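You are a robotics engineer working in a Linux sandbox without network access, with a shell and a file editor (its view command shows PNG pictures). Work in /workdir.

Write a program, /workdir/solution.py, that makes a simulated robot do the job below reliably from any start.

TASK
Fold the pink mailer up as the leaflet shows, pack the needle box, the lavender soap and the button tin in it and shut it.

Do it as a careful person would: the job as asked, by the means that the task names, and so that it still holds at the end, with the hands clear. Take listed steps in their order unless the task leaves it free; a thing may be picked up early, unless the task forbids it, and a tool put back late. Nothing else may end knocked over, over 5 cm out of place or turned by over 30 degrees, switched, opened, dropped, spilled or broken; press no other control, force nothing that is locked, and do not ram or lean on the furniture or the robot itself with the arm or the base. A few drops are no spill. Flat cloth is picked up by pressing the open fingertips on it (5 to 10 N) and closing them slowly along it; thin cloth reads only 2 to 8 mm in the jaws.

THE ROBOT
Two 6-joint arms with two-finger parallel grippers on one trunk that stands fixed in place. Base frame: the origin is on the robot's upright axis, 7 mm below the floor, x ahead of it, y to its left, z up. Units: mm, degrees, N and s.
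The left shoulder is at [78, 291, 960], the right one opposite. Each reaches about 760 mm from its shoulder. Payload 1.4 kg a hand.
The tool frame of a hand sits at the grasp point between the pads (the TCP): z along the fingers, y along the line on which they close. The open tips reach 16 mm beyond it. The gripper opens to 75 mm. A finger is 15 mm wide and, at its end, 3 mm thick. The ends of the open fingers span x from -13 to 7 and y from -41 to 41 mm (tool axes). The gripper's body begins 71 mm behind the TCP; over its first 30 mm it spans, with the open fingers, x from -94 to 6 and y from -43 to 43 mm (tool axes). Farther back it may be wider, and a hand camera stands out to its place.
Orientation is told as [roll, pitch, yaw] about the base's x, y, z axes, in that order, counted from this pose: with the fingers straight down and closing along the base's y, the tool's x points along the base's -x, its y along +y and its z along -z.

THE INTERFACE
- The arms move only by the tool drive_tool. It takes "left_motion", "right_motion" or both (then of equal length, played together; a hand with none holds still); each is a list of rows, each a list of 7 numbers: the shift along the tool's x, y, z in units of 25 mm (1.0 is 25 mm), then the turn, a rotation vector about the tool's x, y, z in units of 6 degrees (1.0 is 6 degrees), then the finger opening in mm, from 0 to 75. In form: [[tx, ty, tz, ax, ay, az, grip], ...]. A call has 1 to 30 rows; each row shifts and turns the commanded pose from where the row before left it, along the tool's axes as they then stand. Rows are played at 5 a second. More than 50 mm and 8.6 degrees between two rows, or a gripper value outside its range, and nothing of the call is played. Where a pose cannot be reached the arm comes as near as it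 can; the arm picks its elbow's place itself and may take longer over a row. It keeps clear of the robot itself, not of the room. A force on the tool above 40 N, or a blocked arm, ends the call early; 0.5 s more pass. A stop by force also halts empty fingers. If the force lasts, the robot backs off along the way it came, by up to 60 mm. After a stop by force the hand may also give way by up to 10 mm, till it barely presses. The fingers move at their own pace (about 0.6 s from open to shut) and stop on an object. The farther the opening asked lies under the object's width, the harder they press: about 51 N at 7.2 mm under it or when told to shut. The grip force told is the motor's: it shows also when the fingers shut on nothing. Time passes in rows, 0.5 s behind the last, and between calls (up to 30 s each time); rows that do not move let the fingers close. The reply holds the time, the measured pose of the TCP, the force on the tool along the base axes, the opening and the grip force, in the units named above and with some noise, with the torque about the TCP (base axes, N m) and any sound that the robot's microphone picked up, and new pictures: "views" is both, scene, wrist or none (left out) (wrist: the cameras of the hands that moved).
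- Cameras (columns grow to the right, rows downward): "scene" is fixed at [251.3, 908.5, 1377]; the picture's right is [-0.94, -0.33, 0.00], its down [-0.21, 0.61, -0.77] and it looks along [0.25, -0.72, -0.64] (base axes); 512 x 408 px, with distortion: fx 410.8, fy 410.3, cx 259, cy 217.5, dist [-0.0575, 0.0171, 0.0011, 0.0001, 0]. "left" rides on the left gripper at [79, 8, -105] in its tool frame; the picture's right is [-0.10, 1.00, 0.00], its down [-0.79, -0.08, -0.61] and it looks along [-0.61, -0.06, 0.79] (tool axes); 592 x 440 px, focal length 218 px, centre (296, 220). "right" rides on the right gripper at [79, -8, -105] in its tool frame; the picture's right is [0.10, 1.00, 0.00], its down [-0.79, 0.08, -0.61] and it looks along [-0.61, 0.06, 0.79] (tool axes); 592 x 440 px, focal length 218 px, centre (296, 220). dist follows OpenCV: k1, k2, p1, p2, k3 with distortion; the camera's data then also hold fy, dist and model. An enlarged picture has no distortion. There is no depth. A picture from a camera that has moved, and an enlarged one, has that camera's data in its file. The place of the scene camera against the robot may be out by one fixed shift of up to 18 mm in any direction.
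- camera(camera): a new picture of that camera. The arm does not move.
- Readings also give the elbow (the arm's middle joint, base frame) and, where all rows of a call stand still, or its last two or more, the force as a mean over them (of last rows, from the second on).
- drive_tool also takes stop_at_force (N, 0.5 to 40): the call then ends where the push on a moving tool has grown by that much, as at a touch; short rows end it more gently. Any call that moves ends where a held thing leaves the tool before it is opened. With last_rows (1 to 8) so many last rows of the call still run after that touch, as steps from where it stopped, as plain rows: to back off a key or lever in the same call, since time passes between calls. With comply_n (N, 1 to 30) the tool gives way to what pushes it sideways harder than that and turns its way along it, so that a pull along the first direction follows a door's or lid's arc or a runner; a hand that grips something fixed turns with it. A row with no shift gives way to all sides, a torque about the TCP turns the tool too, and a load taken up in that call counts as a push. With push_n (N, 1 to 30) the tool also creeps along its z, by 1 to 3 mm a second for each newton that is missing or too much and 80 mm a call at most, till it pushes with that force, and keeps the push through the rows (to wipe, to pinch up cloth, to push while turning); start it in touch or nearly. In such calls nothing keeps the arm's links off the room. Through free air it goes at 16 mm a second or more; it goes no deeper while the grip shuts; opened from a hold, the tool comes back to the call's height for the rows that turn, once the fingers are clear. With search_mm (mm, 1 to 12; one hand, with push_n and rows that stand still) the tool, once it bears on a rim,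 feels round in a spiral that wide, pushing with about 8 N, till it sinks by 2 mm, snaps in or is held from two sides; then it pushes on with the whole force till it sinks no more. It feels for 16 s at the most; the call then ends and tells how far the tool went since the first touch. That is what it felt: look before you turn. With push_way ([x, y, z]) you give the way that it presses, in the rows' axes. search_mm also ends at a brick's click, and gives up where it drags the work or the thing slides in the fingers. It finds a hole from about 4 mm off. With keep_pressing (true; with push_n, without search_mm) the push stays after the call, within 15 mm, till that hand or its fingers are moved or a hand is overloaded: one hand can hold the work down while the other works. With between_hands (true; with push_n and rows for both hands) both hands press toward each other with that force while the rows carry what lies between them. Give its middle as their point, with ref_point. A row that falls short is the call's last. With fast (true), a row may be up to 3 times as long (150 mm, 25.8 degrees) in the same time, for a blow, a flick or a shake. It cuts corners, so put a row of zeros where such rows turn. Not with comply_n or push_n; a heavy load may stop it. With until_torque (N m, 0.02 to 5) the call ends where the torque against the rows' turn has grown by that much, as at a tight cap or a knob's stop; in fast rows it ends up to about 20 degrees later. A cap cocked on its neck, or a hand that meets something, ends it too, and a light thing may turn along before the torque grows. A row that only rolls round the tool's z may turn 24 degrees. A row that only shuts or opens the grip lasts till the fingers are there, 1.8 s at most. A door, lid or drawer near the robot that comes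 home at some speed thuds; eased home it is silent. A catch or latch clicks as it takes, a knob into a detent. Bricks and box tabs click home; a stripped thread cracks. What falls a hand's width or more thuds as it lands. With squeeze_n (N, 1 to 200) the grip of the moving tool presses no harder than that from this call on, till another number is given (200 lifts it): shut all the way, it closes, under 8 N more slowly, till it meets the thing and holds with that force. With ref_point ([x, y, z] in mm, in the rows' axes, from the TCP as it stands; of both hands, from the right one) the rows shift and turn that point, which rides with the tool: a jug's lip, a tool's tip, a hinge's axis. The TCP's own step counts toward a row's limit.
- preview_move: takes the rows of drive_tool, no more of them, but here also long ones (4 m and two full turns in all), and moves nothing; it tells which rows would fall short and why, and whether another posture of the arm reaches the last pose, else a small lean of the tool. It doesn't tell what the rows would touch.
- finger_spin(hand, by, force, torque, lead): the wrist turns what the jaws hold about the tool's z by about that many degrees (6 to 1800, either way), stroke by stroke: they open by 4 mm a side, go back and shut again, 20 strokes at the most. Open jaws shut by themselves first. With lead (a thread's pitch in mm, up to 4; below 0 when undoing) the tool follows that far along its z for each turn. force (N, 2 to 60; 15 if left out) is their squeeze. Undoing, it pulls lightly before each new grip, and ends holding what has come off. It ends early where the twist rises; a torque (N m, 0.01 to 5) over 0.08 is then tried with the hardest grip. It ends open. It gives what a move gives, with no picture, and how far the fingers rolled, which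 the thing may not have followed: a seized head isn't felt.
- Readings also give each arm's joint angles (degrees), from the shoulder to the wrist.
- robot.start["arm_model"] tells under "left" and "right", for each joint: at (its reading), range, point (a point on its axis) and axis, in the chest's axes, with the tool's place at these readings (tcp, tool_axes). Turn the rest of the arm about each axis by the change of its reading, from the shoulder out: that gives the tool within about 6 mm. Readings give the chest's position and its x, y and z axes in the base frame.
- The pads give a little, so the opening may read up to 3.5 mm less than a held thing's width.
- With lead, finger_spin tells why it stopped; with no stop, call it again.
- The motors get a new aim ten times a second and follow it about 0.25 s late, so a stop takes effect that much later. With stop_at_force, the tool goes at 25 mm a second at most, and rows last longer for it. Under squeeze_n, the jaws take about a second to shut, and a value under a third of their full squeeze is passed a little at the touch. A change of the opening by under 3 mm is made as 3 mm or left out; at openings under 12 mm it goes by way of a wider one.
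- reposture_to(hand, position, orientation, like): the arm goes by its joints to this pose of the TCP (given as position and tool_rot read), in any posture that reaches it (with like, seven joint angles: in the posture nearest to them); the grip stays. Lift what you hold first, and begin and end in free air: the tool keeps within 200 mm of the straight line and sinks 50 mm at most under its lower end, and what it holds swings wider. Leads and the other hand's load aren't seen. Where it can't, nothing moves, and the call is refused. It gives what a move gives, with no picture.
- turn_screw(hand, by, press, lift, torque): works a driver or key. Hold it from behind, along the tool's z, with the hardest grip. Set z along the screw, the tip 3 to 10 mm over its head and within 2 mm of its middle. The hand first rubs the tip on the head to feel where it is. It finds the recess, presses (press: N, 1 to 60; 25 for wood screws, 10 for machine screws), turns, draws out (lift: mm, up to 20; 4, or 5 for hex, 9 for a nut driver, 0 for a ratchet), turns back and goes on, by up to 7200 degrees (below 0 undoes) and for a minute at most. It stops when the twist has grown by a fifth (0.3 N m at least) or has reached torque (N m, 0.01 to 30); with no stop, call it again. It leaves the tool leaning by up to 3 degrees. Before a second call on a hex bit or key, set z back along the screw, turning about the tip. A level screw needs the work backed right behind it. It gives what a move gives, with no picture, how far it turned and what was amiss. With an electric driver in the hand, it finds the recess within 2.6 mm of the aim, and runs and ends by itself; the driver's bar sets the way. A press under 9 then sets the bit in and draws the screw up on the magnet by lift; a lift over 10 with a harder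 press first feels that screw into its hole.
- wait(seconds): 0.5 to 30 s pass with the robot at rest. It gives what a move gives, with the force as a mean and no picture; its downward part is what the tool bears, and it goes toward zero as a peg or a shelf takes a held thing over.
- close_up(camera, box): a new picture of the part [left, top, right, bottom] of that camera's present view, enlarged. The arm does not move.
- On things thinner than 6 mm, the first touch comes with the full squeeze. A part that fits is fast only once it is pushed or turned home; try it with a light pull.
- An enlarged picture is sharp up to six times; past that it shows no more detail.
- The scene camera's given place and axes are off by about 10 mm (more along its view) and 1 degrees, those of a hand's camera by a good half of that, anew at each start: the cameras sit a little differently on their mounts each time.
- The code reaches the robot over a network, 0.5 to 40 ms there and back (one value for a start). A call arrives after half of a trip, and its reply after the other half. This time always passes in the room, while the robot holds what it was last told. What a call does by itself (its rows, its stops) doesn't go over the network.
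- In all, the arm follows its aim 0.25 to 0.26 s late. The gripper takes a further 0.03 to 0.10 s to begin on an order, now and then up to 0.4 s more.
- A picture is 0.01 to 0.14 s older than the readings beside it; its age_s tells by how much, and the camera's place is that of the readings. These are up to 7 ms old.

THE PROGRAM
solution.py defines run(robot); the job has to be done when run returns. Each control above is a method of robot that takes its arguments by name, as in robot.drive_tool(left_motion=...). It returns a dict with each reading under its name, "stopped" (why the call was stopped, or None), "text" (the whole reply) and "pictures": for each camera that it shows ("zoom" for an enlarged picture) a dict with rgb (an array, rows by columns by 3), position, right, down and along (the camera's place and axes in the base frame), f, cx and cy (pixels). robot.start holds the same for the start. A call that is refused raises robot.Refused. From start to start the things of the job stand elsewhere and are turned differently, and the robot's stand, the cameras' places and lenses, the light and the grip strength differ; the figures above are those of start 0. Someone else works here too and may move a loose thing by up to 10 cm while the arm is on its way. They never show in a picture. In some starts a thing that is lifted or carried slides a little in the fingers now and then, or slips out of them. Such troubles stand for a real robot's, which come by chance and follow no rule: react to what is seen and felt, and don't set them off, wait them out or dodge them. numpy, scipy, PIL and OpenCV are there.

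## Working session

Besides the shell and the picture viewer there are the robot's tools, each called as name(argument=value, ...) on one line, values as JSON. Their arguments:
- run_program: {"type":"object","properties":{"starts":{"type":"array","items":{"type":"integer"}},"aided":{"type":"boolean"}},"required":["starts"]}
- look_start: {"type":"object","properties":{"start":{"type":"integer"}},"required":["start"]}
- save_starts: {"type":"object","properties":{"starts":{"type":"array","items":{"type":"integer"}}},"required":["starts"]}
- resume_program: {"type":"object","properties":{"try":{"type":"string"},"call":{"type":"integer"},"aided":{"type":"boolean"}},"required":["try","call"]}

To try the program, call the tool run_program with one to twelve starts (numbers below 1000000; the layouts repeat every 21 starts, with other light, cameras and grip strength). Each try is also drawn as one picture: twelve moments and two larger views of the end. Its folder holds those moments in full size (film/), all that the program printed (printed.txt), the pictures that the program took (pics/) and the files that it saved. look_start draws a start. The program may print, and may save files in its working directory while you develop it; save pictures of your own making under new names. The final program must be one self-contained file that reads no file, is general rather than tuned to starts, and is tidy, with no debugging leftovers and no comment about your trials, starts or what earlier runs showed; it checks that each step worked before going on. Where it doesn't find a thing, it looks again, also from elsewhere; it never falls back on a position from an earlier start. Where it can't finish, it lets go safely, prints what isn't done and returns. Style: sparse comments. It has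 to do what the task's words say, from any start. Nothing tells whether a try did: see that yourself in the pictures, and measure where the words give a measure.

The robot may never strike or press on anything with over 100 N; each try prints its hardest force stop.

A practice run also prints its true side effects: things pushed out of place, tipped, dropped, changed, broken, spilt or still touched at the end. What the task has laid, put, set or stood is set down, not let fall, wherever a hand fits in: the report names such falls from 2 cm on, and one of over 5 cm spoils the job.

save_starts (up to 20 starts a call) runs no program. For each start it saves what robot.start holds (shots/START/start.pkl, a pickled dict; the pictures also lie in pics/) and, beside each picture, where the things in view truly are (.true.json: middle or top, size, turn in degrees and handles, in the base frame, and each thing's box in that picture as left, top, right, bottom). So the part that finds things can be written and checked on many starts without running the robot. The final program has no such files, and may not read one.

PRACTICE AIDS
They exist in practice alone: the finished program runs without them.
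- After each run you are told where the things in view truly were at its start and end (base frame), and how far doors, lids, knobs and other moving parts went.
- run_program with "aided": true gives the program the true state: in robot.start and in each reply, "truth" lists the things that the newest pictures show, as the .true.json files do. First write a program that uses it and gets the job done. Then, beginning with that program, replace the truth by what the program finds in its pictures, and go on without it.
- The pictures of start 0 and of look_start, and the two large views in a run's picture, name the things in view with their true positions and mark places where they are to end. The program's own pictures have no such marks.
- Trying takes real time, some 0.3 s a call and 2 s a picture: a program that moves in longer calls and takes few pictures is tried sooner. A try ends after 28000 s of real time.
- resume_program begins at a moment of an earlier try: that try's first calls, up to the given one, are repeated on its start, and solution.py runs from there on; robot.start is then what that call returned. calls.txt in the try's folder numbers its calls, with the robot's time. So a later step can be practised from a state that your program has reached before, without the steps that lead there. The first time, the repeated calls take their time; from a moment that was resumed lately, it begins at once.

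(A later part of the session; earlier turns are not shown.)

```bash
cd /workdir && python3 - <<'E'
s=open('src/70_job.py').read()
a=s.index("    def raise_lid(self):");b=s.index("    def fold_tuck(self):")
s=s[:a]+'''    def raise_lid(self):
        shapes = [self.mailer.folded({'lid': angle}) for angle in angles(self.mailer['lid'], 14, 14)]
        self.shove([shoving(shapes, ('lid', (s * 87, 222), (s, 0)), 3, reach=30) for s in (-1, 1)],
                   wall_grips(self.mailer, (-1, 1), 24), 2)

'''+s[b:]
a=s.index("    def tuck_in(self):");b=s.index("    def press_lid(self):")
s=s[:a]+'''    def tuck_in(self):
        lid, tuck = self.mailer['lid'], self.mailer['tuck']
        folds = [(max(lid, least), angle) for least, angle in ((20, 76), (24, 94), (28, 108), (32, 122), (46, 122), (62, 122))]
        arm, path = self.choose([[tucking(self.mailer, lid, tuck, 22), tucking(self.mailer, lid, tuck),
                                  *[tucking(self.mailer, *fold, force=4 * (fold[1] < 120)) for fold in folds]]])
        self.approach(arm, path[0])
        self.guide(arm, path[1:], squeeze_n=30)
        self.rig.move(arm, dict(grip=75, push=0 * Z, rows=4), dict(at=arm.aim[0] + 60 * Z))

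'''+s[b:]
open('src/70_job.py','w').write(s)
s=open('src/55_strokes.py').read()
a=s.index("def tucking(");b=s.index("def pins(")
s=s[:a]+'''def tucking(shape, lid, tuck, gap=0, force=0):
    """A stroke's point with one fingertip on the tuck flap and the other behind the lid."""
    shape, opened = shape.folded({'lid': lid, 'tuck': tuck}), max(100 - tuck, 0)
    near = shape.on('tuck', 0, 285, -CARD / 2 - gap)[0]
    far = shape.on('lid', 0, 194 + opened, -CARD / 2 - opened / 2)[0]
    across, grip = unit(far - near), min(np.linalg.norm(far - near), 75)
    return dict(at=near + across * grip / 2, grip=grip, options=pinching(across), shape=shape, step=8, steady=6,
                touch=['lid', 'tuck'], push=force * unit(shape.on('lid', 0, 129.8)[0] - near),
                wish=lambda tools: (tools[..., 2] @ shape.way(1, 0) / 0.3) ** 2)


'''+s[b:]
s=s.replace("for v in (-15, -28) for s in sides]","for v in (-15, -28, -40) for s in sides]\n    edges += [('front', (s * 55, -112), (0, -1)) for s in sides]")
s=s.replace("push=-force * Z, touch=[name for name in NAMES if name[1:] == edge[0][1:] and name[0] != 'wing'])","push=-force * Z, touch=[name for name in NAMES if name[1:] == edge[0][1:] and name[0] != 'wing'])")
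open('src/55_strokes.py','w').write(s)
E
sed -i 's/squeeze_n=15)\n        self.holder = arm/XX/' src/60_work.py
cat > exp/e39.py <<'E'
def run(robot):
    rig,H,m=resume(robot,'073_start9/fold_wing-');S=rig.robot
    H.planner.boxes=[(vec(750,0,850),vec(90,250,130),np.eye(3))]
    nt=H.note
    H.note=lambda arm,tag:nt(arm,'.')
    if DRY:
        g=H.guide
        H.guide=lambda arm,path,*a,**k:(plan_of(H,[p for p in path if 'q' in p]),g(arm,path,*a,**k))
    step(H,'raise_lid',dry={'lid':12})
    step(H,'tuck_in',dry={'tuck':112,'lid':58})
    step(H,'press_lid')
E
./build.sh exp/e39.py && python3 exp/dry.py
```

```text
   plan [2, '-', '-', 7] 22 (0, 'left', True)
      [-74.8 146.1 118.4] z [ 0.6 -0.2 -0.8] x [-0.7  0.2 -0.6] [-10.  49.  64.  59. -39.  75.] -1
      [-64.2 125.2 142. ] z [ 0.6 -0.2 -0.8] x [-0.7  0.2 -0.6] [-12.  44.  68.  59. -39.  72.] -1
      [-57.   92.8 159.5] z [ 0.6 -0.2 -0.8] x [-0.7  0.2 -0.6] [-15.  37.  76.  55. -39.  69.] -1
      [-57.   63.2 165.6] z [ 0.6 -0.2 -0.8] x [-0.7  0.2 -0.6] [-17.  30.  85.  51. -38.  66.] -1
      [-57.   37.  163.5] z [ 0.6 -0.2 -0.8] x [-0.7  0.2 -0.6] [-19.  25.  93.  46. -38.  63.] -1
      [-57.   37.  163.5] z [ 0.6 -0.2 -0.8] x [-0.7  0.2 -0.6] [-19.  25.  93.  46. -38.  63.] -1
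== 555 raise_lid 
   plan [] 37 (0, 'left')
      [ -0.   23.6 189.8] z [ 0.4 -0.2 -0.9] x [-0.9 -0.1 -0.4] [-29.  42.  58.  70. -26.  38.] 67
      [ -0.    5.9 166.8] z [ 0.3 -0.2 -0.9] x [-0.9 -0.1 -0.3] [-33.  40.  65.  65. -20.  36.] 67
      [  0.    1.2 146.1] z [ 0.3 -0.2 -0.9] x [-1.  -0.1 -0.3] [-34.  47.  58.  71. -19.  36.] 63
      [ -0.   -0.3 134.3] z [ 0.2 -0.1 -1. ] x [-1.  -0.  -0.2] [-37.  48.  59.  70. -12.  35.] 56
      [  0.    0.2 127.1] z [ 0.1  0.1 -1. ] x [-1.   0.  -0.1] [-41.  45.  65.  64.   0.  31.] 47
      [  0.  -11.1 111.9] z [ 0.1  0.3 -1. ] x [-1.   0.  -0.1] [-48.  38.  83.  47.  13.  27.] 47
      [  0.  -19.2  91.8] z [ 0.1  0.5 -0.8] x [-1.   0.  -0.1] [-54.  37.  96.  30.  30.  24.] 47
== 571 tuck_in 
   plan [] 1 (0, 'left')
      [  0.  -19.3 122.5] z [ 0.  0. -1.] x [ 0.5 -0.9  0. ] [-35.  42.  73.  66.   0. -83.] -1
      [  0.  -30.   99.2] z [ 0.  0. -1.] x [ 0.5 -0.9  0. ] [-36.  41.  79.  60.   0. -84.] -1
      [  0.  -33.8  74. ] z [ 0.  0. -1.] x [ 0.5 -0.9  0. ] [-37.  43.  82.  55.   0. -84.] -1
== 582 press_lid 
dry ok, sim time 61
```

resume_program(try="073_start9", call=540, aided=true)

```text
start 9: the program crashed; ended at 884 s after 22 calls; force stops 1, the hardest at 66 N; side effects: swap box front is still touched; swap box right dust is still touched; picture: runs/075_start9/film.png
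truly, at the start (base frame, mm): pink mailer middle [438.0, -27.0, 732.0], turned -31.0 degrees; needle box middle [362.0, -337.0, 746.0], turned 101.0 degrees; pink mailer inside top [440.0, -24.0, 733.0], turned -31.0 degrees; lavender soap middle [268.0, -349.0, 747.0], turned 92.0 degrees; button tin middle [457.0, -325.0, 747.0], turned 97.0 degrees; narrow cream board middle [362.0, -337.0, 734.0], turned 97.0 degrees; pink mailer left front ear middle [287.0, -43.0, 732.0], turned to -0.0 degrees (shut 90.0, open 0.0); pink mailer left wall top middle [288.0, 64.0, 732.0], turned to 0.0 degrees (shut 90.0, open 0.0); pink mailer left outer wall middle [322.0, 43.0, 732.0], turned to -0.0 degrees (shut 90.0, open 0.0); pink mailer left inner wall middle [255.0, 84.0, 732.0], turned to 0.0 degrees (shut 90.0, open 0.0); pink mailer front wall middle [389.0, -107.0, 732.0], turned to 0.0 degrees (shut 90.0, open 0.0); pink mailer left back ear middle [383.0, 113.0, 732.0], turned to 0.0 degrees (shut 90.0, open 0.0); pink mailer right front ear middle [493.0, -168.0, 732.0], turned to -0.0 degrees (shut 90.0, open 0.0); pink mailer back wall middle [486.0, 52.0, 732.0], turned to -0.0 degrees (shut 90.0, open 0.0); pink mailer left lid wing middle [436.0, 189.0, 732.0], turned to 0.0 degrees (shut 90.0, open 0.0); pink mailer right outer wall middle [553.0, -98.0, 732.0], turned to -0.0 degrees (shut 90.0, open 0.0)
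truly, at the end (base frame, mm): pink mailer middle [390.0, 21.0, 753.0], turned -70.0 degrees; needle box middle [365.0, 67.0, 760.0], turned -160.0 degrees; pink mailer right front ear middle [382.0, -83.0, 774.0], turned to 89.5 degrees (shut 90.0, open 0.0); pink mailer right outer wall middle [411.0, -76.0, 787.0], turned to 89.6 degrees (shut 90.0, open 0.0); pink mailer right inner wall middle [409.0, -69.0, 787.0], turned to 89.6 degrees (shut 90.0, open 0.0); pink mailer right wall top middle [398.0, -77.0, 820.0], turned to 89.9 degrees (shut 90.0, open 0.0); pink mailer lid middle [424.0, 34.0, 896.0], turned to -29.8 degrees (shut 90.0, open 0.0); pink mailer front wall middle [327.0, -2.0, 765.0], turned to 87.2 degrees (shut 90.0, open 0.0); pink mailer left lid wing middle [370.0, 104.0, 900.0], turned to 95.9 degrees (shut 90.0, open 0.0); pink mailer tuck flap middle [409.0, 28.0, 972.0], turned to 57.5 degrees (shut 90.0, open 0.0); pink mailer back wall middle [428.0, 35.0, 808.0], turned to 88.7 degrees (shut 90.0, open 0.0); pink mailer left back ear middle [373.0, 116.0, 798.0], turned to 89.5 degrees (shut 90.0, open 0.0); pink mailer left wall top middle [332.0, 101.0, 821.0], turned to 87.9 degrees (shut 90.0, open 0.0); pink mailer left inner wall middle [346.0, 102.0, 787.0], turned to 91.5 degrees (shut 90.0, open 0.0); pink mailer left outer wall middle [344.0, 109.0, 787.0], turned to 89.6 degrees (shut 90.0, open 0.0); narrow cream board middle [362.0, -337.0, 734.0], turned 97.0 degrees
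truly, parts that move: pink mailer left front ear turns from 90 (shut) to 0 (open) degrees: -0 at the start, -0 to -0 on the way, -0 at the end; pink mailer left wall top turns from 90 (shut) to 0 (open) degrees: 0 at the start, 0 to 88 on the way, 87.9 at the end; pink mailer left outer wall turns from 90 (shut) to 0 (open) degrees: -0 at the start, -0 to 89.6 on the way, 89.6 at the end; pink mailer left inner wall turns from 90 (shut) to 0 (open) degrees: 0 at the start, 0 to 91.5 on the way, 91.5 at the end; pink mailer front wall turns from 90 (shut) to 0 (open) degrees: 0 at the start, 0 to 89.8 on the way, 87.2 at the end; pink mailer left back ear turns from 90 (shut) to 0 (open) degrees: 0 at the start, 0 to 89.5 on the way, 89.5 at the end; pink mailer right front ear turns from 90 (shut) to 0 (open) degrees: -0 at the start, -0 to 89.5 on the way, 89.5 at the end; pink mailer back wall turns from 90 (shut) to 0 (open) degrees: -0 at the start, -0 to 90.7 on the way, 88.7 at the end
   plan [2, '-', '-', 7] 22 (0, 'left', True)
547 . l -75,145,118 e -0,-1,-1 F 1,9,0  [398, 23, 732] y-71 front=89 back=90 lid=-43 tuck=58 be-=90 w-=96 o-=90 t-=88 i-=91 fe+=90 w+=87 o+=90 t+=91 i+=89
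549 . l -63,116,144 e 1,-10,2 F 2,8,0  lid=-37
551 . l -61,86,160 e -4,-7,0 F 1,7,1  lid=-20
553 . l -60,59,166 e -3,-4,0 F 1,6,2  lid=-6
555 . l -59,44,164 e -2,7,1 F 0,7,1  lid=2
557 . l -59,44,164 e -2,7,1 F 0,7,2  
== 561 raise_lid lid=-11
   ## STOP 22 stopped in row 2 (right hand): the force on the tool passed its limit at 66 N (the readings are from after the stop); the commanded pose is now the measured one
Traceback (most recent call last):
  File "solution.py", line 1584, in run
    step(H,'tuck_in',dry={'tuck':112,'lid':58})
    ~~~~^^^^^^^^^^^^^^^^^^^^^^^^^^^^^^^^^^^^^^^
  File "solution.py", line 1569, in step
    H.quiet=quiet;name=f+''.join(str(x)[0] for x in a);getattr(H,f)(*a);peek(H,name);keep(H,name,0)
                                                       ~~~~~~~~~~~~^^^^
  File "solution.py", line 1461, in tuck_in
    arm, path = self.choose([[tucking(self.mailer, lid, tuck, 22), tucking(self.mailer, lid, tuck),
                ~~~~~~~~~~~^^^^^^^^^^^^^^^^^^^^^^^^^^^^^^^^^^^^^^^^^^^^^^^^^^^^^^^^^^^^^^^^^^^^^^^^
  File "solution.py", line 1276, in choose
    self.let_go()
    ~~~~~~~~~~~^^
  File "solution.py", line 1193, in let_go
    self.rig.move(arm, dict(push=0 * Z, grip=self.opening, rows=2),
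    ~~~~~~~~~~~~~^^^^^^^^^^^^^^^^^^^^^^^^^^^^^^^^^^^^^^^^^^^^^^^^^^
  File "solution.py", line 255, in move
    self.move_together({arm: path}, **options)
    ~~~~~~~~~~~~~~~~~~^^^^^^^^^^^^^^^^^^^^^^^^
  File "solution.py", line 281, in move_together
    raise Trouble(hitch)
<run_path>.Trouble: stopped in row 2 (right hand): the force on the tool passed its limit at 66 N (the readings are from after the stop); the commanded pose is now the measured one
```

```bash
cd /workdir && ls runs/075_start9/pics/*.png | tail -9 | tr '\n' ' '; python3 mont.py v/a.png 3 0.9 $(ls runs/075_start9/pics/*.png | tail -6)
```

```text
runs/075_start9/pics/611_left.png runs/075_start9/pics/613_left.png runs/075_start9/pics/615_left.png runs/075_start9/pics/617_left.png runs/075_start9/pics/619_left.png runs/075_start9/pics/621_left.png runs/075_start9/pics/623_scene.png runs/075_start9/pics/624_left.png runs/075_start9/pics/625_right.png 
```

View /workdir/v/a.png

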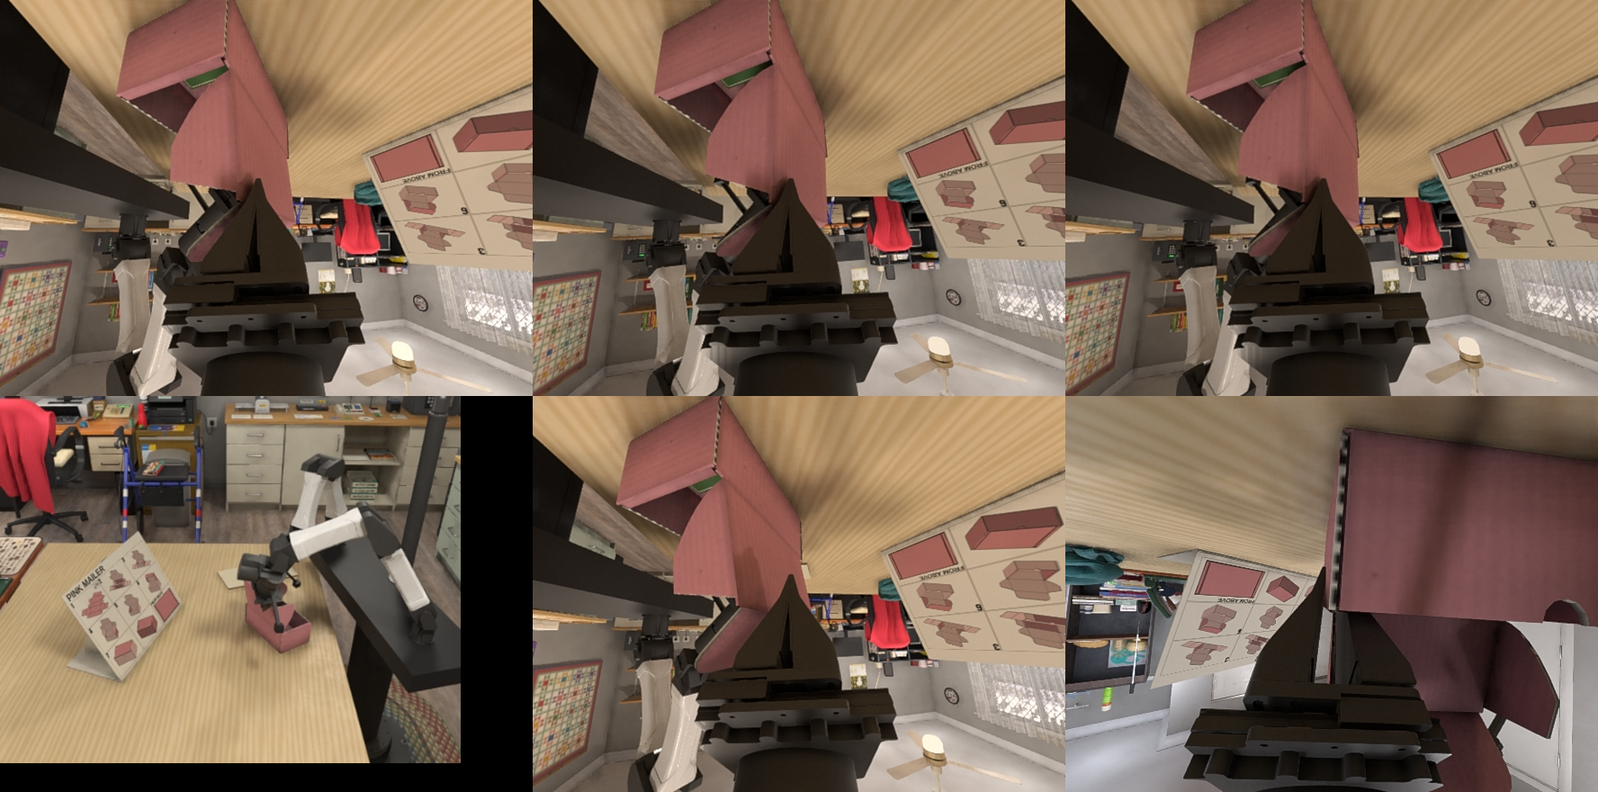

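```bash
cd /workdir
python3 - <<'E'
s=open('src/70_job.py').read()
a=s.index("    def raise_lid(self):");b=s.index("    def tuck_in(self):")
s=s[:a]+'''    def fold_tuck(self):
        """Roll the tuck flap over. The same torque brings the lid upright, so the mailer needs no holding."""
        lid, tuck = self.mailer['lid'], self.mailer['tuck']
        folds = [(angle, min(max(tuck + angle - lid, 2.1 * (angle - lid)), 98)) for angle in angles(lid, 16, 12)]
        shapes = [self.mailer.folded(dict(lid=a, tuck=b)) for a, b in (*folds, (16, 98), (13, 66))]
        strokes = [leading(shapes, ('tuck', (s * 66, 288), (s, 0.5)), 32, ease=40) for s in (-1, 1)]
        arm, path = self.choose(strokes)
        for point in path[3:]:
            point['push'] = -3 * Z * ('turned' in point and point['shape']['lid'] > -15)
        path[-4]['rows'] = 10
        self.approach(arm, path[0])
        self.guide(arm, path[1:], 1.3, squeeze_n=50)

'''+s[b:]
open('src/70_job.py','w').write(s)
s=open('src/55_strokes.py').read()
s=s.replace("for v in (-15, -28, -40) for s in sides]\n    edges += [('front', (s * 55, -112), (0, -1)) for s in sides]","for v in (0, -12, -24) for s in sides]")
open('src/55_strokes.py','w').write(s)
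s=open('src/60_work.py').read()
s=s.replace('''            self.rig.move(arm, dict(push=0 * Z, grip=self.opening, rows=2),
                          dict(at=tip + 10 * Z - (12 + 1.5 * self.opening) * axes[:, 2]))''','''            self.rig.move(arm, dict(push=0 * Z, rows=2), dict(grip=self.opening, rows=1 + self.opening // 10),
                          dict(at=tip + 10 * Z), dict(at=tip + 10 * Z - (12 + 1.5 * self.opening) * axes[:, 2]))''')
open('src/60_work.py','w').write(s)
E
cat > exp/e40.py <<'E'
def tow(H,*p):
    step(H,'tow',*p,quiet=1)
    if DRY: H.mailer=H.mailer.moved(*p)
def run(robot):
    rig,H,m=resume(robot,'071_start9/packed');S=rig.robot
    H.planner.boxes=[(vec(750,0,850),vec(90,250,130),np.eye(3))]
    nt=H.note
    H.note=lambda arm,tag:nt(arm,'.')
    if DRY:
        g=H.take_hold
        H.take_hold=lambda arm,p:(plan_of(H,[p]),g(arm,p))
    for s in(1,-1):
        tow(H,*((430,60,-105) if s>0 else (425,20,-72)))
        step(H,'start_wing',s,dry={('wing',s):57},quiet=1)
        step(H,'fold_wing',s,dry={('wing',s):93},quiet=1)
        H.let_go();peek(H,'free')
    step(H,'fold_tuck',dry={'lid':12,'tuck':55})
    step(H,'tuck_in',dry={'tuck':115,'lid':60})
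    step(H,'press_lid')
E
./build.sh exp/e40.py && python3 exp/dry.py
```

```text
   plan [] 1 (0, 'left')
== 438 tow46- 
   plan ['-', 7] 8 (0, 'right', True)
      [-95.4  -0.   53.6] z [ 0.   0.2 -1. ] x [ 0.  -1.  -0.2] [-20.  41.  90.  40.   1.  -5.] 30
== 456 start_wing1 
   plan ['-', 13] 8 (0, 'right', False)
== 468 fold_wing1 
== 472 free 
   plan [] 1 (0, 'left')
== 479 tow42- 
   plan [8, '-'] 13 (0, 'left', True)
      [ 95.4 -12.   53.6] z [-0.   0.5 -0.9] x [-0.  -0.9 -0.5] [ 32.  31. 111.   9.  -7.  12.] 30
== 498 start_wing- 
   plan [19, '-'] 14 (0, 'left', False)
== 510 fold_wing- 
== 514 free 
   plan [] 90 (0, 'left')Traceback (most recent call last):
  File "/workdir/exp/dry.py", line 28, in <module>
    run(fake);print('dry ok, sim time',round(fake.t))
    ~~~^^^^^^
  File "<string>", line 1591, in run
  File "<string>", line 1569, in step
  File "<string>", line 1451, in fold_tuck
  File "<string>", line 1280, in choose
Trouble: the hands do not reach
```

```bash
cd /workdir && cat > /tmp/f1.py <<'E'
exec(open('/workdir/exp/feas.py').read())
F={**TRAY,('wing',1):92,('wing',-1):92}
cost_of('fold_tuck',(425,20,-72),F,why=True,verbose=True,z=733)
cost_of('fold_tuck',(425,20,-72),TRAY,why=True,verbose=True,z=733)
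fmap('fold_tuck',F,xs=(400,440),ys=(0,80),yaws=(-45,-60,-75,-90,-105,-120))
E
time OMP_NUM_THREADS=1 OPENBLAS_NUM_THREADS=1 python3 /tmp/f1.py
```

```text
   0 left [1, 3, 4, 4, 4, 4, 99, 99, 99, 99, 99, 99] [1, 1, 1, 0, 0, 0, 5, 7, 7, 1, 1, 1]
   0 right [99, 99, 99, 99, 99, 99, 99, 99, 99, 99, 99, 99] [99, 99, 99, 99, 39, 2, 99, 99, 99, 2, 2, 2]
   1 left [12, 99, 99, 99, 99, 99, 99, 99, 99, 99, 99, 99] [12, 99, 99, 20, 51, 2, 99, 99, 99, 4, 4, 4]
   1 right [99, 99, 99, 99, 99, 99, 99, 99, 99, 99, 99, 99] [99, 99, 99, 99, 0, 0, 2, 99, 99, 0, 0, 0]
   plan [] 90 (0, 'left')
   0 left [1, 3, 4, 4, 4, 4, 99, 99, 99, 99, 99, 99] [1, 1, 1, 0, 0, 0, 99, 99, 99, 1, 1, 1]
   0 right [99, 99, 99, 99, 99, 99, 99, 99, 99, 99, 99, 99] [99, 99, 99, 99, 39, 2, 99, 99, 99, 2, 2, 2]
   1 left [12, 99, 99, 99, 99, 99, 99, 99, 99, 99, 99, 99] [12, 99, 99, 20, 51, 2, 99, 99, 99, 4, 4, 4]
   1 right [99, 99, 99, 99, 99, 99, 99, 99, 99, 99, 99, 99] [99, 99, 99, 99, 0, 0, 3, 99, 99, 0, 0, 0]
   plan [] 90 (0, 'left')
fold_tuck () columns yaw (-45, -60, -75, -90, -105, -120) blocks x (400, 440)
y   0   -   -   -   -   -   -  |  -   -   -   -   -   - 
y  80   -   -   -   -   -   -  |  -   -   -   -   -   - 
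real	0m1.612s
user	0m1.868s
sys	0m0.112s
```

```bash
cd /workdir && cat > /tmp/f1.py <<'E'
exec(open('/workdir/exp/feas.py').read())
F={**TRAY,('wing',1):92,('wing',-1):92}
def mk(folds):
  def fold_tuck(self):
    shapes = [self.mailer.folded(dict(lid=a, tuck=b)) for a, b in folds]
    strokes = [leading(shapes, ('tuck', (s * 66, 288), (s, 0.3)), 28, ease=40) for s in (-1, 1)]
    arm, path = self.choose(strokes)
  Job.fold_tuck=fold_tuck
for folds in ([(-38,0),(-28,21),(-18,42),(-8,63),(2,82),(12,74),(12,55)],[(-30,42),(-18,56),(-8,70),(2,84),(14,84),(12,55)],[(-30,42),(-18,56),(-8,70),(2,84),(14,98),(12,60)]):
    mk(folds)
    cost_of('fold_tuck',(425,20,-72),F,why=False,verbose=True,z=733)
    fmap('fold_tuck',F,xs=(400,440,480),ys=(0,80),yaws=(-45,-60,-75,-90,-105,-120))
E
time OMP_NUM_THREADS=1 OPENBLAS_NUM_THREADS=1 python3 /tmp/f1.py
```

```text
   plan [] 90 (0, 'left')
fold_tuck () columns yaw (-45, -60, -75, -90, -105, -120) blocks x (400, 440, 480)
y   0  14l  -   -   -   -   -  | 12l  -   -   -   -   -  | 14l  -   -   -   -   - 
y  80   -   -   -   -   -  59r |  -   -   -  14r  -   -  |  -   -   -   -   8r 23r
   plan [] 90 (0, 'left')
fold_tuck () columns yaw (-45, -60, -75, -90, -105, -120) blocks x (400, 440, 480)
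y   0   -   -   -   -   -   -  |  -   -   -   -   -   -  |  -   -   -  10r  -   - 
y  80   -   -  13r  -   -   -  |  -   -   -   -   -   -  |  -   -   -  11r  -   - 
   plan [] 90 (0, 'left')
fold_tuck () columns yaw (-45, -60, -75, -90, -105, -120) blocks x (400, 440, 480)
y   0   -   -   -   -   -   -  |  -   -   -   -   -   -  |  -   -   -   -   -   - 
y  80   -   -   -   -   -   -  |  -   -   -   -   -   -  |  -   -   -  14r  -   - 
real	0m3.116s
user	0m4.954s
sys	0m0.228s
```

```bash
cd /workdir && cat > /tmp/f1.py <<'E'
exec(open('/workdir/exp/feas.py').read())
F={**TRAY,('wing',1):92,('wing',-1):92,'tuck':58}
def front_grips(shape, force=10):
    edges=[('front',(u,-112),(0,-1)) for u in (45,-45,25,-25)]
    return [dict(leading([shape], edge, ease=40)[1], at=rim(shape, edge)[0], first=rim(shape, edge)[0], grip=26,push=-force * Z) for edge in edges]
def way5(self):
    shapes = [self.mailer.folded({'lid': angle}) for angle in angles(self.mailer['lid'], 14, 14)]
    self.shove([shoving(shapes, ('lid', (s * 87, 222), (s, 0)), 3, reach=30) for s in (-1, 1)],front_grips(self.mailer), 2)
def way1(self,side):
    pts=forking(self.mailer,side)[:5];last=self.mailer
    for a in (-20,-3,14):
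        sh=self.mailer.folded({'lid':a});p=forking(sh,side)
        pts.append(dict(p[4],turned=sh.on('lid',0,0)[1]@last.on('lid',0,0)[1].T,steady=900,alone=True));last=sh
    pts+=[dict(q,alone=True) for q in p[5:]]
    self.prepare([pts], wall_grips(self.mailer, [-side]))
Job.way5=way5;Job.way1=way1
K=dict(xs=(400,440,480),ys=(0,80),yaws=(-45,-60,-75,-90,-105,-120))
fmap('way5',F,**K)
fmap('way1',{**F,('wing',-1):50},-1,**K)
fmap('way1',{**F,('wing',1):50},1,**K)
cost_of('way5',(425,20,-72),F,verbose=True,z=733)
cost_of('way1',(425,20,-72),{**F,('wing',-1):50},-1,verbose=True,z=733)
E
time OMP_NUM_THREADS=1 OPENBLAS_NUM_THREADS=1 python3 /tmp/f1.py
```

```text
way5 () columns yaw (-45, -60, -75, -90, -105, -120) blocks x (400, 440, 480)
y   0  76l 47r 60l 61l 61r 48l | 65l 65l 61l 61l 62r 65r | 65l 65l 61l 63l 62r 66r
y  80  65l 60l 61l 61l 62l 81r | 77l 60l 61l 61l 66r  -  |  -  61l 61l 63l 67r 75r
way1 (-1,) columns yaw (-45, -60, -75, -90, -105, -120) blocks x (400, 440, 480)
y   0   -   -   -   -   -   -  |  -   -  48l  -   -   -  |  -   -  46l  -   -   - 
y  80   -   -  75l  -   -   -  |  -   -   -   -   -   -  |  -   -   -   -   -   - 
way1 (1,) columns yaw (-45, -60, -75, -90, -105, -120) blocks x (400, 440, 480)
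y   0   -   -   -   -   -   -  |  -   -   -   -  48r  -  |  -   -   -   -  46r  - 
y  80   -   -   -  48r  -   -  |  -   -   -  46r 41r  -  |  -   -   -  26r 36r 46r
   plan [2, '-', 29, 11] 60 (0, 'left', True)
      [ 45.  -57.5  55.5] z [-0.9  0.  -0.4] x [ 0.4  0.  -0.9] [ 18.  44. 103.  32.  65. -90.] 26
      [-79.7 154.6 113.5] z [ 0.6 -0.2 -0.8] x [-0.7  0.2 -0.6] [ -8.  55.  55.  63. -40.  76.] -1
      [-74.  146.4 120.2] z [ 0.6 -0.2 -0.8] x [-0.7  0.2 -0.6] [ -9.  52.  58.  62. -39.  75.] -1
      [-63.9 125.6 142.8] z [ 0.6 -0.2 -0.8] x [-0.7  0.2 -0.6] [-12.  47.  62.  61. -39.  72.] -1
      [-57.   94.3 159.5] z [ 0.6 -0.2 -0.8] x [-0.7  0.2 -0.6] [-14.  40.  72.  57. -39.  69.] -1
      [-57.   65.9 165.5] z [ 0.6 -0.2 -0.8] x [-0.7  0.2 -0.6] [-16.  33.  81.  53. -38.  66.] -1
      [-57.   40.2 163.8] z [ 0.6 -0.2 -0.8] x [-0.7  0.2 -0.6] [-18.  28.  89.  48. -38.  64.] -1
   plan ['-', '-'] 90 ()
real	0m15.579s
user	0m28.135s
sys	0m0.244s
```

```bash
cd /workdir
python3 - <<'E'
s=open('src/70_job.py').read()
a=s.index("    def fold_tuck(self):");b=s.index("    def tuck_in(self):")
s=s[:a]+'''    def fold_tuck(self):
        shapes = [self.mailer.folded({'tuck': angle}) for angle in (*angles(self.mailer['tuck'], 115, 25), 115, 85)]
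        strokes = [leading(shapes, ('tuck', (s * 64, 286), (s, 0.5)), ease=40) for s in (-1, 1)]
        _, arm, path = self.prepare(strokes, wall_grips(self.mailer, (-1, 1)))
        self.approach(arm, path[0])
        self.guide(arm, path[1:], squeeze_n=50)

    def raise_lid(self):
        shapes = [self.mailer.folded({'lid': angle}) for angle in angles(self.mailer['lid'], 22, 14)]
        self.shove([shoving(shapes, ('lid', (s * 87, 222), (s, 0)), 2.5, reach=34) for s in (-1, 1)],
                   ridge_pins(self.mailer), 2)

'''+s[b:]
open('src/70_job.py','w').write(s)
s=open('src/55_strokes.py').read()
s=s.rstrip('\n')+'''


def ridge_pins(shape, force=22):
    """Holds that lay the shut fingers across a finished side from outside."""
    def slanting(side):
        way = shape.way(-side * sin(50), 0.15, -cos(50))
        return lambda tools: (angle_to(tools[..., 2], way) / 8) ** 2 + (tools[..., 2, 0] / 0.25) ** 2

    return [dict(at=shape.at(s * 89, -15, HEIGHT + 2), push=-force * Z, shape=shape, wish=slanting(s),
                 touch=side_panels(s)) for s in (-1, 1)]

'''
s=s.replace("touch=[name for name in NAMES if name[1:] == edge[0][1:] and name[0] != 'wing'])","touch=side_panels(edge[0][1]))")
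s=s.replace("touch=[(name, side) for name in ('outer', 'top', 'inner', 'front ear', 'back ear')]","touch=side_panels(side)")
s=s.replace("def rim(shape","def side_panels(side):\n    return [(name, side) for name in ('outer', 'top', 'inner', 'front ear', 'back ear')]\n\n\ndef rim(shape")
open('src/55_strokes.py','w').write(s)
E
cat > /tmp/f1.py <<'E'
exec(open('/workdir/exp/feas.py').read())
F={**TRAY,('wing',1):92,('wing',-1):92,'tuck':58}
K=dict(xs=(370,400,440),ys=(0,80),yaws=(-45,-60,-75,-90,-105,-120))
fmap('raise_lid',F,**K)
fmap('tuck_in',{**F,'lid':15},**K)
cost_of('raise_lid',(425,20,-72),F,verbose=True,z=733)
E
OMP_NUM_THREADS=1 OPENBLAS_NUM_THREADS=1 ./build.sh exp/e39.py && python3 /tmp/f1.py && python3 exp/dry.py | grep -v '^      '
```

```text
raise_lid () columns yaw (-45, -60, -75, -90, -105, -120) blocks x (370, 400, 440)
y   0   -  10l 10l 10r  9r  9r |  -  10l 10l  9r  9r  9r | 26l 16l 10l 10r  9r 15r
y  80  21l 10l 10l 10r  9r 28r | 33l 11l 10r  9r  9r 58r | 43l 11l 10r 10r  9r  - 
tuck_in () columns yaw (-45, -60, -75, -90, -105, -120) blocks x (370, 400, 440)
y   0  25l 28l 33l 43l 33r 28r | 27l 30l 36l 48l 36r 30r | 29l 34l 41l 58r 41r 34r
y  80  25l 28l 33l 45r 37r 31r | 26l 30l 37l 51r 41r 35r | 28l 33l 43l 63r 48r 41r
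   plan [2, '-', 16, 3] 10 (0, 'left', True)
      [ 89. -15.  75.] z [-0.7  0.2 -0.6] x [-0.3 -1.  -0. ] [12. 45. 94. 26. 48. 16.] -1
      [-92.3 156.4 112. ] z [ 0.6  0.2 -0.8] x [-0.6 -0.4 -0.6] [ -9.  36.  90.  23. -27.  26.] -1
      [-83.7 150.  117.3] z [ 0.6  0.2 -0.8] x [-0.6 -0.4 -0.6] [-10.  36.  90.  23. -26.  24.] -1
      [-76.1 134.9 137.5] z [ 0.6  0.2 -0.8] x [-0.6 -0.4 -0.6] [-12.  32.  92.  25. -25.  23.] -1
      [-66.9 112.3 154.1] z [ 0.6  0.2 -0.8] x [-0.6 -0.4 -0.6] [-15.  27.  95.  25. -24.  20.] -1
      [-71.1  97.1 163.6] z [ 0.5  0.4 -0.8] x [-0.7 -0.4 -0.6] [-20.  19. 105.  17. -10.  18.] -1
      [-61.5  68.3 168.3] z [ 0.5  0.4 -0.8] x [-0.7 -0.4 -0.6] [-24.  15. 109.  16.  -7.  15.] -1
      [-55.1  39.9 165.2] z [ 0.5  0.4 -0.8] x [-0.7 -0.4 -0.6] [-28.  12. 114.  14.  -5.  12.] -1
   plan [2, '-', '-', 3] 10 (0, 'left', True)
== 556 raise_lid 
   plan [] 37 (0, 'left')
== 571 tuck_in 
   plan [] 1 (0, 'left')
== 582 press_lid 
dry ok, sim time 56
```

resume_program(try="073_start9", call=540, aided=true)

```text
start 9: the program ran to its end; ended at 915 s after 59 calls; force stops 0; side effects: none; picture: runs/076_start9/film.png
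truly, at the start (base frame, mm): pink mailer middle [438.0, -27.0, 732.0], turned -31.0 degrees; needle box middle [362.0, -337.0, 746.0], turned 101.0 degrees; pink mailer inside top [440.0, -24.0, 733.0], turned -31.0 degrees; lavender soap middle [268.0, -349.0, 747.0], turned 92.0 degrees; button tin middle [457.0, -325.0, 747.0], turned 97.0 degrees; narrow cream board middle [362.0, -337.0, 734.0], turned 97.0 degrees; pink mailer left front ear middle [287.0, -43.0, 732.0], turned to -0.0 degrees (shut 90.0, open 0.0); pink mailer left wall top middle [288.0, 64.0, 732.0], turned to 0.0 degrees (shut 90.0, open 0.0); pink mailer left outer wall middle [322.0, 43.0, 732.0], turned to -0.0 degrees (shut 90.0, open 0.0); pink mailer left inner wall middle [255.0, 84.0, 732.0], turned to 0.0 degrees (shut 90.0, open 0.0); pink mailer front wall middle [389.0, -107.0, 732.0], turned to 0.0 degrees (shut 90.0, open 0.0); pink mailer left back ear middle [383.0, 113.0, 732.0], turned to 0.0 degrees (shut 90.0, open 0.0); pink mailer right front ear middle [493.0, -168.0, 732.0], turned to -0.0 degrees (shut 90.0, open 0.0); pink mailer back wall middle [486.0, 52.0, 732.0], turned to -0.0 degrees (shut 90.0, open 0.0); pink mailer left lid wing middle [436.0, 189.0, 732.0], turned to 0.0 degrees (shut 90.0, open 0.0); pink mailer right outer wall middle [553.0, -98.0, 732.0], turned to -0.0 degrees (shut 90.0, open 0.0)
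truly, at the end (base frame, mm): pink mailer middle [414.0, 33.0, 732.0], turned -71.0 degrees; needle box middle [400.0, 84.0, 741.0], turned -162.0 degrees; pink mailer inside top [418.0, 34.0, 733.0], turned -71.0 degrees; lavender soap middle [437.0, -18.0, 742.0], turned -161.0 degrees; button tin middle [413.0, 29.0, 742.0], turned -151.0 degrees; pink mailer right lid wing middle [438.0, -52.0, 816.0], turned to 89.0 degrees (shut 90.0, open 0.0); pink mailer right wall top middle [445.0, -57.0, 805.0], turned to 93.8 degrees (shut 90.0, open 0.0); pink mailer lid middle [425.0, 36.0, 838.0], turned to 51.4 degrees (shut 90.0, open 0.0); pink mailer right front ear middle [416.0, -67.0, 766.0], turned to 89.5 degrees (shut 90.0, open 0.0); pink mailer right outer wall middle [446.0, -61.0, 769.0], turned to 89.7 degrees (shut 90.0, open 0.0); pink mailer tuck flap middle [353.0, 12.0, 867.0], turned to 46.0 degrees (shut 90.0, open 0.0); pink mailer left lid wing middle [383.0, 111.0, 817.0], turned to 96.0 degrees (shut 90.0, open 0.0); pink mailer front wall middle [361.0, 15.0, 768.0], turned to 91.0 degrees (shut 90.0, open 0.0); pink mailer back wall middle [467.0, 51.0, 768.0], turned to 91.0 degrees (shut 90.0, open 0.0); pink mailer left wall top middle [384.0, 123.0, 805.0], turned to 88.0 degrees (shut 90.0, open 0.0); pink mailer left inner wall middle [385.0, 119.0, 769.0], turned to 91.4 degrees (shut 90.0, open 0.0)
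truly, parts that move: pink mailer left front ear turns from 90 (shut) to 0 (open) degrees: -0 at the start, -0 to 89.5 on the way, 89.5 at the end; pink mailer left wall top turns from 90 (shut) to 0 (open) degrees: 0 at the start, 0 to 88 on the way, 88 at the end; pink mailer left outer wall turns from 90 (shut) to 0 (open) degrees: -0 at the start, -0 to 89.6 on the way, 89.6 at the end; pink mailer left inner wall turns from 90 (shut) to 0 (open) degrees: 0 at the start, 0 to 91.4 on the way, 91.4 at the end; pink mailer front wall turns from 90 (shut) to 0 (open) degrees: 0 at the start, 0 to 91.1 on the way, 91 at the end; pink mailer left back ear turns from 90 (shut) to 0 (open) degrees: 0 at the start, 0 to 0 on the way, 0 at the end; pink mailer right front ear turns from 90 (shut) to 0 (open) degrees: -0 at the start, -0 to 89.8 on the way, 89.5 at the end; pink mailer back wall turns from 90 (shut) to 0 (open) degrees: -0 at the start, -0 to 91.1 on the way, 91 at the end
   plan [2, '-', '-', 3] 10 (0, 'left', True)
546 . l -85,148,114 e -0,-1,-2 F 1,4,-1  [411, 28, 732] y-71 front=90 back=90 lid=-40 tuck=58 w-=96 o-=90 t-=88 i-=91 fe+=90 w+=88 o+=90 t+=94 i+=86
548 . l -80,126,135 e -3,-8,-2 F 1,6,-2  lid=-32
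550 . l -75,107,149 e -8,-4,-5 F -1,8,1  [411, 28, 734] y-71 t1 lid=-22
552 . l -78,83,157 e -7,-12,-7 F 0,4,-1  [411, 28, 733] y-71 t1 lid=-6
554 . l -73,66,164 e -12,1,-5 F -1,5,0  [411, 28, 735] y-71 t2 lid=3
556 . l -69,35,157 e -15,-1,-8 F 0,5,1  [411, 27, 735] y-71 t2 lid=22
558 . l -69,35,157 e -14,-1,-8 F 0,5,0  
== 562 raise_lid [411, 27, 732] y-71 lid=6
   plan [] 42 (0, 'left')
566 . l 2,26,197 e 2,-6,5 F 4,7,3 w67.3 tuck=60
568 . l 0,12,161 e 0,8,-5 F 5,5,3 w67.3 lid=18 tuck=89
570 . l -1,7,144 e -1,8,-1 F -6,-6,0 w62.5 [416, 29, 732] y-73 lid=25 tuck=95
572 . l -1,1,138 e -1,4,4 F -0,-1,5 w55.0 lid=31 tuck=99
574 . l -1,-7,131 e -1,-6,4 F 6,3,2 w46.5 lid=40 tuck=101
576 . l -1,-19,113 e -1,-7,3 F 5,1,2 w46.4 lid=53 tuck=98 fe-=90
578 . l -2,-28,90 e -2,-7,-0 F 0,-1,3 w46.4 [418, 30, 732] y-74 lid=69 tuck=92
== 582 tuck_in [424, 31, 732] y-74 lid=41 tuck=71
   plan [] 2 (0, 'left')
587 . l -1,-0,143 e -1,3,1 F 5,6,1  lid=43 tuck=59
589 . l -8,-35,108 e -8,-14,-14 F 6,5,1  [413, 33, 732] y-72 lid=68
591 . l -7,-39,92 e -7,-7,-6 F 4,5,1  lid=78 w+=89
593 . l -7,-40,78 e -7,-5,5 F -1,-1,9  lid=86 tuck=50
595 . l -8,-40,77 e -8,-5,4 F 1,1,10  tuck=44
== 599 press_lid [414, 33, 732] y-71 lid=51 tuck=46
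```

```bash
cd /workdir
python3 - <<'E'
s=open('src/70_job.py').read()
a=s.index("    def tuck_in(self):");b=s.index("    def press_lid(self):")
s=s[:a]+'''    def tuck_in(self):
        lid, tuck = self.mailer['lid'], self.mailer['tuck']
        points = [tucking(self.mailer, max(lid, least), angle, force=force) for least, angle, force in (
            (14, 76, 3), (22, 92, 5), (28, 102, 5), (31, 112, 5), (33, 121, 5), (47, 121, 1), (62, 121, 1))]
        arm, path = self.choose([[tucking(self.mailer, lid, tuck, 22), tucking(self.mailer, lid, tuck), *points]])
        self.approach(arm, path[0])
        self.guide(arm, path[1:], squeeze_n=30)
        self.rig.move(arm, dict(grip=75, push=0 * Z, rows=4), dict(at=arm.aim[0] + 60 * Z))

'''+s[b:]
open('src/70_job.py','w').write(s)
s=open('src/55_strokes.py').read()
s=s.replace("push=force * unit(shape.on('lid', 0, 129.8)[0] - near)","push=force * shape.way(0, sin(22), -cos(22))")
s=s.replace("max(100 - tuck, 0)","max(92 - tuck, 0)").replace("shape.way(1, 0) / 0.3) ** 2","shape.way(1, 0) / 0.5) ** 2")
open('src/55_strokes.py','w').write(s)
E
cat > exp/e39.py <<'E'
def run(robot):
    rig,H,m=resume(robot,'076_start9/raise_lid');S=rig.robot
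    H.planner.boxes=[(vec(750,0,850),vec(90,250,130),np.eye(3))]
    nt=H.note
    H.note=lambda arm,tag:nt(arm,'.'+tag)
    if DRY:
        g=H.guide
        H.guide=lambda arm,path,*a,**k:(plan_of(H,[p for p in path if 'q' in p]),g(arm,path,*a,**k))
    step(H,'tuck_in',dry={'tuck':112,'lid':58})
    if H.mailer['tuck']>95: step(H,'press_lid')
E
./build.sh exp/e39.py && python3 exp/dry.py
```

```text
   plan [] 35 (0, 'left')
      [  0.   31.2 188. ] z [ 0.6 -0.4 -0.7] x [-0.8 -0.3 -0.5] [-23.  46.  57.  70. -42.  39.] 67
      [  0.   12.4 166.5] z [ 0.5 -0.3 -0.8] x [-0.9 -0.2 -0.5] [-26.  43.  64.  66. -37.  38.] 68
      [  0.    1.  144.6] z [ 0.4 -0.3 -0.8] x [-0.9 -0.2 -0.4] [-29.  44.  66.  64. -32.  37.] 65
      [ -0.   -4.  135.2] z [ 0.3 -0.2 -0.9] x [-0.9 -0.1 -0.3] [-34.  39.  74.  57. -20.  35.] 59
      [ -0.   -4.2 129.3] z [ 0.3 -0.  -1. ] x [-1.  -0.  -0.3] [-38.  38.  76.  54. -10.  33.] 53
      [ -0.   -3.1 125.4] z [ 0.3  0.1 -1. ] x [-1.   0.  -0.3] [-40.  35.  83.  47.  -4.  33.] 47
      [  0.  -13.9 109.7] z [ 0.3  0.3 -0.9] x [-1.   0.1 -0.2] [-47.  29.  98.  31.  10.  30.] 47
      [ -0.  -21.   90.6] z [ 0.3  0.5 -0.8] x [-1.   0.1 -0.2] [-54.  29. 110.  13.  25.  30.] 47
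== 578 tuck_in 
   plan [] 1 (0, 'left')
      [  0.  -21.2 121.2] z [ 0.  0. -1.] x [ 0.5 -0.9  0. ] [-35.  41.  73.  65.   0. -83.] -1
      [ -0.  -31.6  97.8] z [ 0.  0. -1.] x [ 0.5 -0.9  0. ] [-37.  41.  79.  60.   0. -84.] -1
      [  0.  -35.   72.6] z [ 0.  0. -1.] x [ 0.5 -0.9  0. ] [-37.  43.  82.  55.   0. -84.] -1
== 590 press_lid 
dry ok, sim time 35
```

resume_program(try="076_start9", call=562, aided=true)

```text
start 9: the program ran to its end; ended at 896 s after 22 calls; force stops 0; side effects: swap box flap is still touched; picture: runs/077_start9/film.png
truly, at the start (base frame, mm): pink mailer middle [438.0, -27.0, 732.0], turned -31.0 degrees; needle box middle [362.0, -337.0, 746.0], turned 101.0 degrees; pink mailer inside top [440.0, -24.0, 733.0], turned -31.0 degrees; lavender soap middle [268.0, -349.0, 747.0], turned 92.0 degrees; button tin middle [457.0, -325.0, 747.0], turned 97.0 degrees; narrow cream board middle [362.0, -337.0, 734.0], turned 97.0 degrees; pink mailer left front ear middle [287.0, -43.0, 732.0], turned to -0.0 degrees (shut 90.0, open 0.0); pink mailer left wall top middle [288.0, 64.0, 732.0], turned to 0.0 degrees (shut 90.0, open 0.0); pink mailer left outer wall middle [322.0, 43.0, 732.0], turned to -0.0 degrees (shut 90.0, open 0.0); pink mailer left inner wall middle [255.0, 84.0, 732.0], turned to 0.0 degrees (shut 90.0, open 0.0); pink mailer front wall middle [389.0, -107.0, 732.0], turned to 0.0 degrees (shut 90.0, open 0.0); pink mailer left back ear middle [383.0, 113.0, 732.0], turned to 0.0 degrees (shut 90.0, open 0.0); pink mailer right front ear middle [493.0, -168.0, 732.0], turned to -0.0 degrees (shut 90.0, open 0.0); pink mailer back wall middle [486.0, 52.0, 732.0], turned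 to -0.0 degrees (shut 90.0, open 0.0); pink mailer left lid wing middle [436.0, 189.0, 732.0], turned to 0.0 degrees (shut 90.0, open 0.0); pink mailer right outer wall middle [553.0, -98.0, 732.0], turned to -0.0 degrees (shut 90.0, open 0.0)
truly, at the end (base frame, mm): pink mailer middle [428.0, 33.0, 732.0], turned -71.0 degrees; needle box middle [415.0, 84.0, 741.0], turned -161.0 degrees; pink mailer inside top [432.0, 34.0, 733.0], turned -71.0 degrees; lavender soap middle [450.0, -18.0, 742.0], turned -161.0 degrees; button tin middle [427.0, 29.0, 742.0], turned -152.0 degrees; pink mailer tuck flap middle [379.0, 16.0, 872.0], turned to 67.3 degrees (shut 90.0, open 0.0); pink mailer right lid wing middle [454.0, -51.0, 825.0], turned to 88.9 degrees (shut 90.0, open 0.0); pink mailer right wall top middle [459.0, -57.0, 805.0], turned to 93.8 degrees (shut 90.0, open 0.0); pink mailer right front ear middle [429.0, -67.0, 767.0], turned to 89.5 degrees (shut 90.0, open 0.0); pink mailer right outer wall middle [460.0, -61.0, 769.0], turned to 89.6 degrees (shut 90.0, open 0.0); pink mailer lid middle [445.0, 38.0, 844.0], turned to 42.8 degrees (shut 90.0, open 0.0); pink mailer left lid wing middle [400.0, 112.0, 825.0], turned to 96.1 degrees (shut 90.0, open 0.0); pink mailer front wall middle [375.0, 15.0, 768.0], turned to 89.8 degrees (shut 90.0, open 0.0); pink mailer left wall top middle [398.0, 123.0, 805.0], turned to 88.0 degrees (shut 90.0, open 0.0); pink mailer back wall middle [481.0, 51.0, 768.0], turned to 91.0 degrees (shut 90.0, open 0.0); pink mailer left inner wall middle [399.0, 120.0, 769.0], turned to 91.4 degrees (shut 90.0, open 0.0)
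truly, parts that move: pink mailer left front ear turns from 90 (shut) to 0 (open) degrees: -0 at the start, -0 to 89.5 on the way, 89.5 at the end; pink mailer left wall top turns from 90 (shut) to 0 (open) degrees: 0 at the start, 0 to 88 on the way, 88 at the end; pink mailer left outer wall turns from 90 (shut) to 0 (open) degrees: -0 at the start, -0 to 89.6 on the way, 89.6 at the end; pink mailer left inner wall turns from 90 (shut) to 0 (open) degrees: 0 at the start, 0 to 91.4 on the way, 91.4 at the end; pink mailer front wall turns from 90 (shut) to 0 (open) degrees: 0 at the start, 0 to 89.8 on the way, 89.8 at the end; pink mailer left back ear turns from 90 (shut) to 0 (open) degrees: 0 at the start, 0 to 0 on the way, 0 at the end; pink mailer right front ear turns from 90 (shut) to 0 (open) degrees: -0 at the start, -0 to 89.8 on the way, 89.5 at the end; pink mailer back wall turns from 90 (shut) to 0 (open) degrees: -0 at the start, -0 to 91 on the way, 91 at the end
   plan [] 35 (0, 'left')
566 .g1.00 l 1,26,194 e 1,-5,6 F 3,6,1 w67.3 [411, 27, 732] y-71 front=90 back=91 lid=7 tuck=59 w-=96 t-=88 i-=91 fe+=90 w+=88 o+=90 t+=95 i+=86
568 .g0.74 l -1,14,161 e -1,1,-6 F 4,5,3 w67.5 lid=16 tuck=85
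570 .g0.62 l -1,4,141 e -1,3,-3 F -1,-1,5 w64.7 lid=26 tuck=95
572 .g0.57 l -1,-5,133 e -1,-1,-2 F 6,4,3 w59.4 [410, 27, 732] y-71 lid=36 tuck=98
574 .g0.55 l -1,-9,126 e -1,-5,-3 F 5,3,2 w52.3 [411, 27, 732] y-71 lid=42 tuck=100
576 .g0.57 l -2,-9,124 e -2,-6,-2 F 4,3,2 w47.3 [415, 30, 732] y-72 lid=46
578 .g1.04 l -2,-23,110 e -2,-9,-0 F 5,1,2 w47.3 [417, 30, 732] y-72 lid=58 tuck=91 fe-=90
580 .g1.17 l -0,-28,89 e -0,-7,-2 F -0,-1,3 w47.3 [425, 32, 732] y-71 lid=71 tuck=81
== 584 tuck_in [428, 33, 732] y-71 lid=43 tuck=67
```

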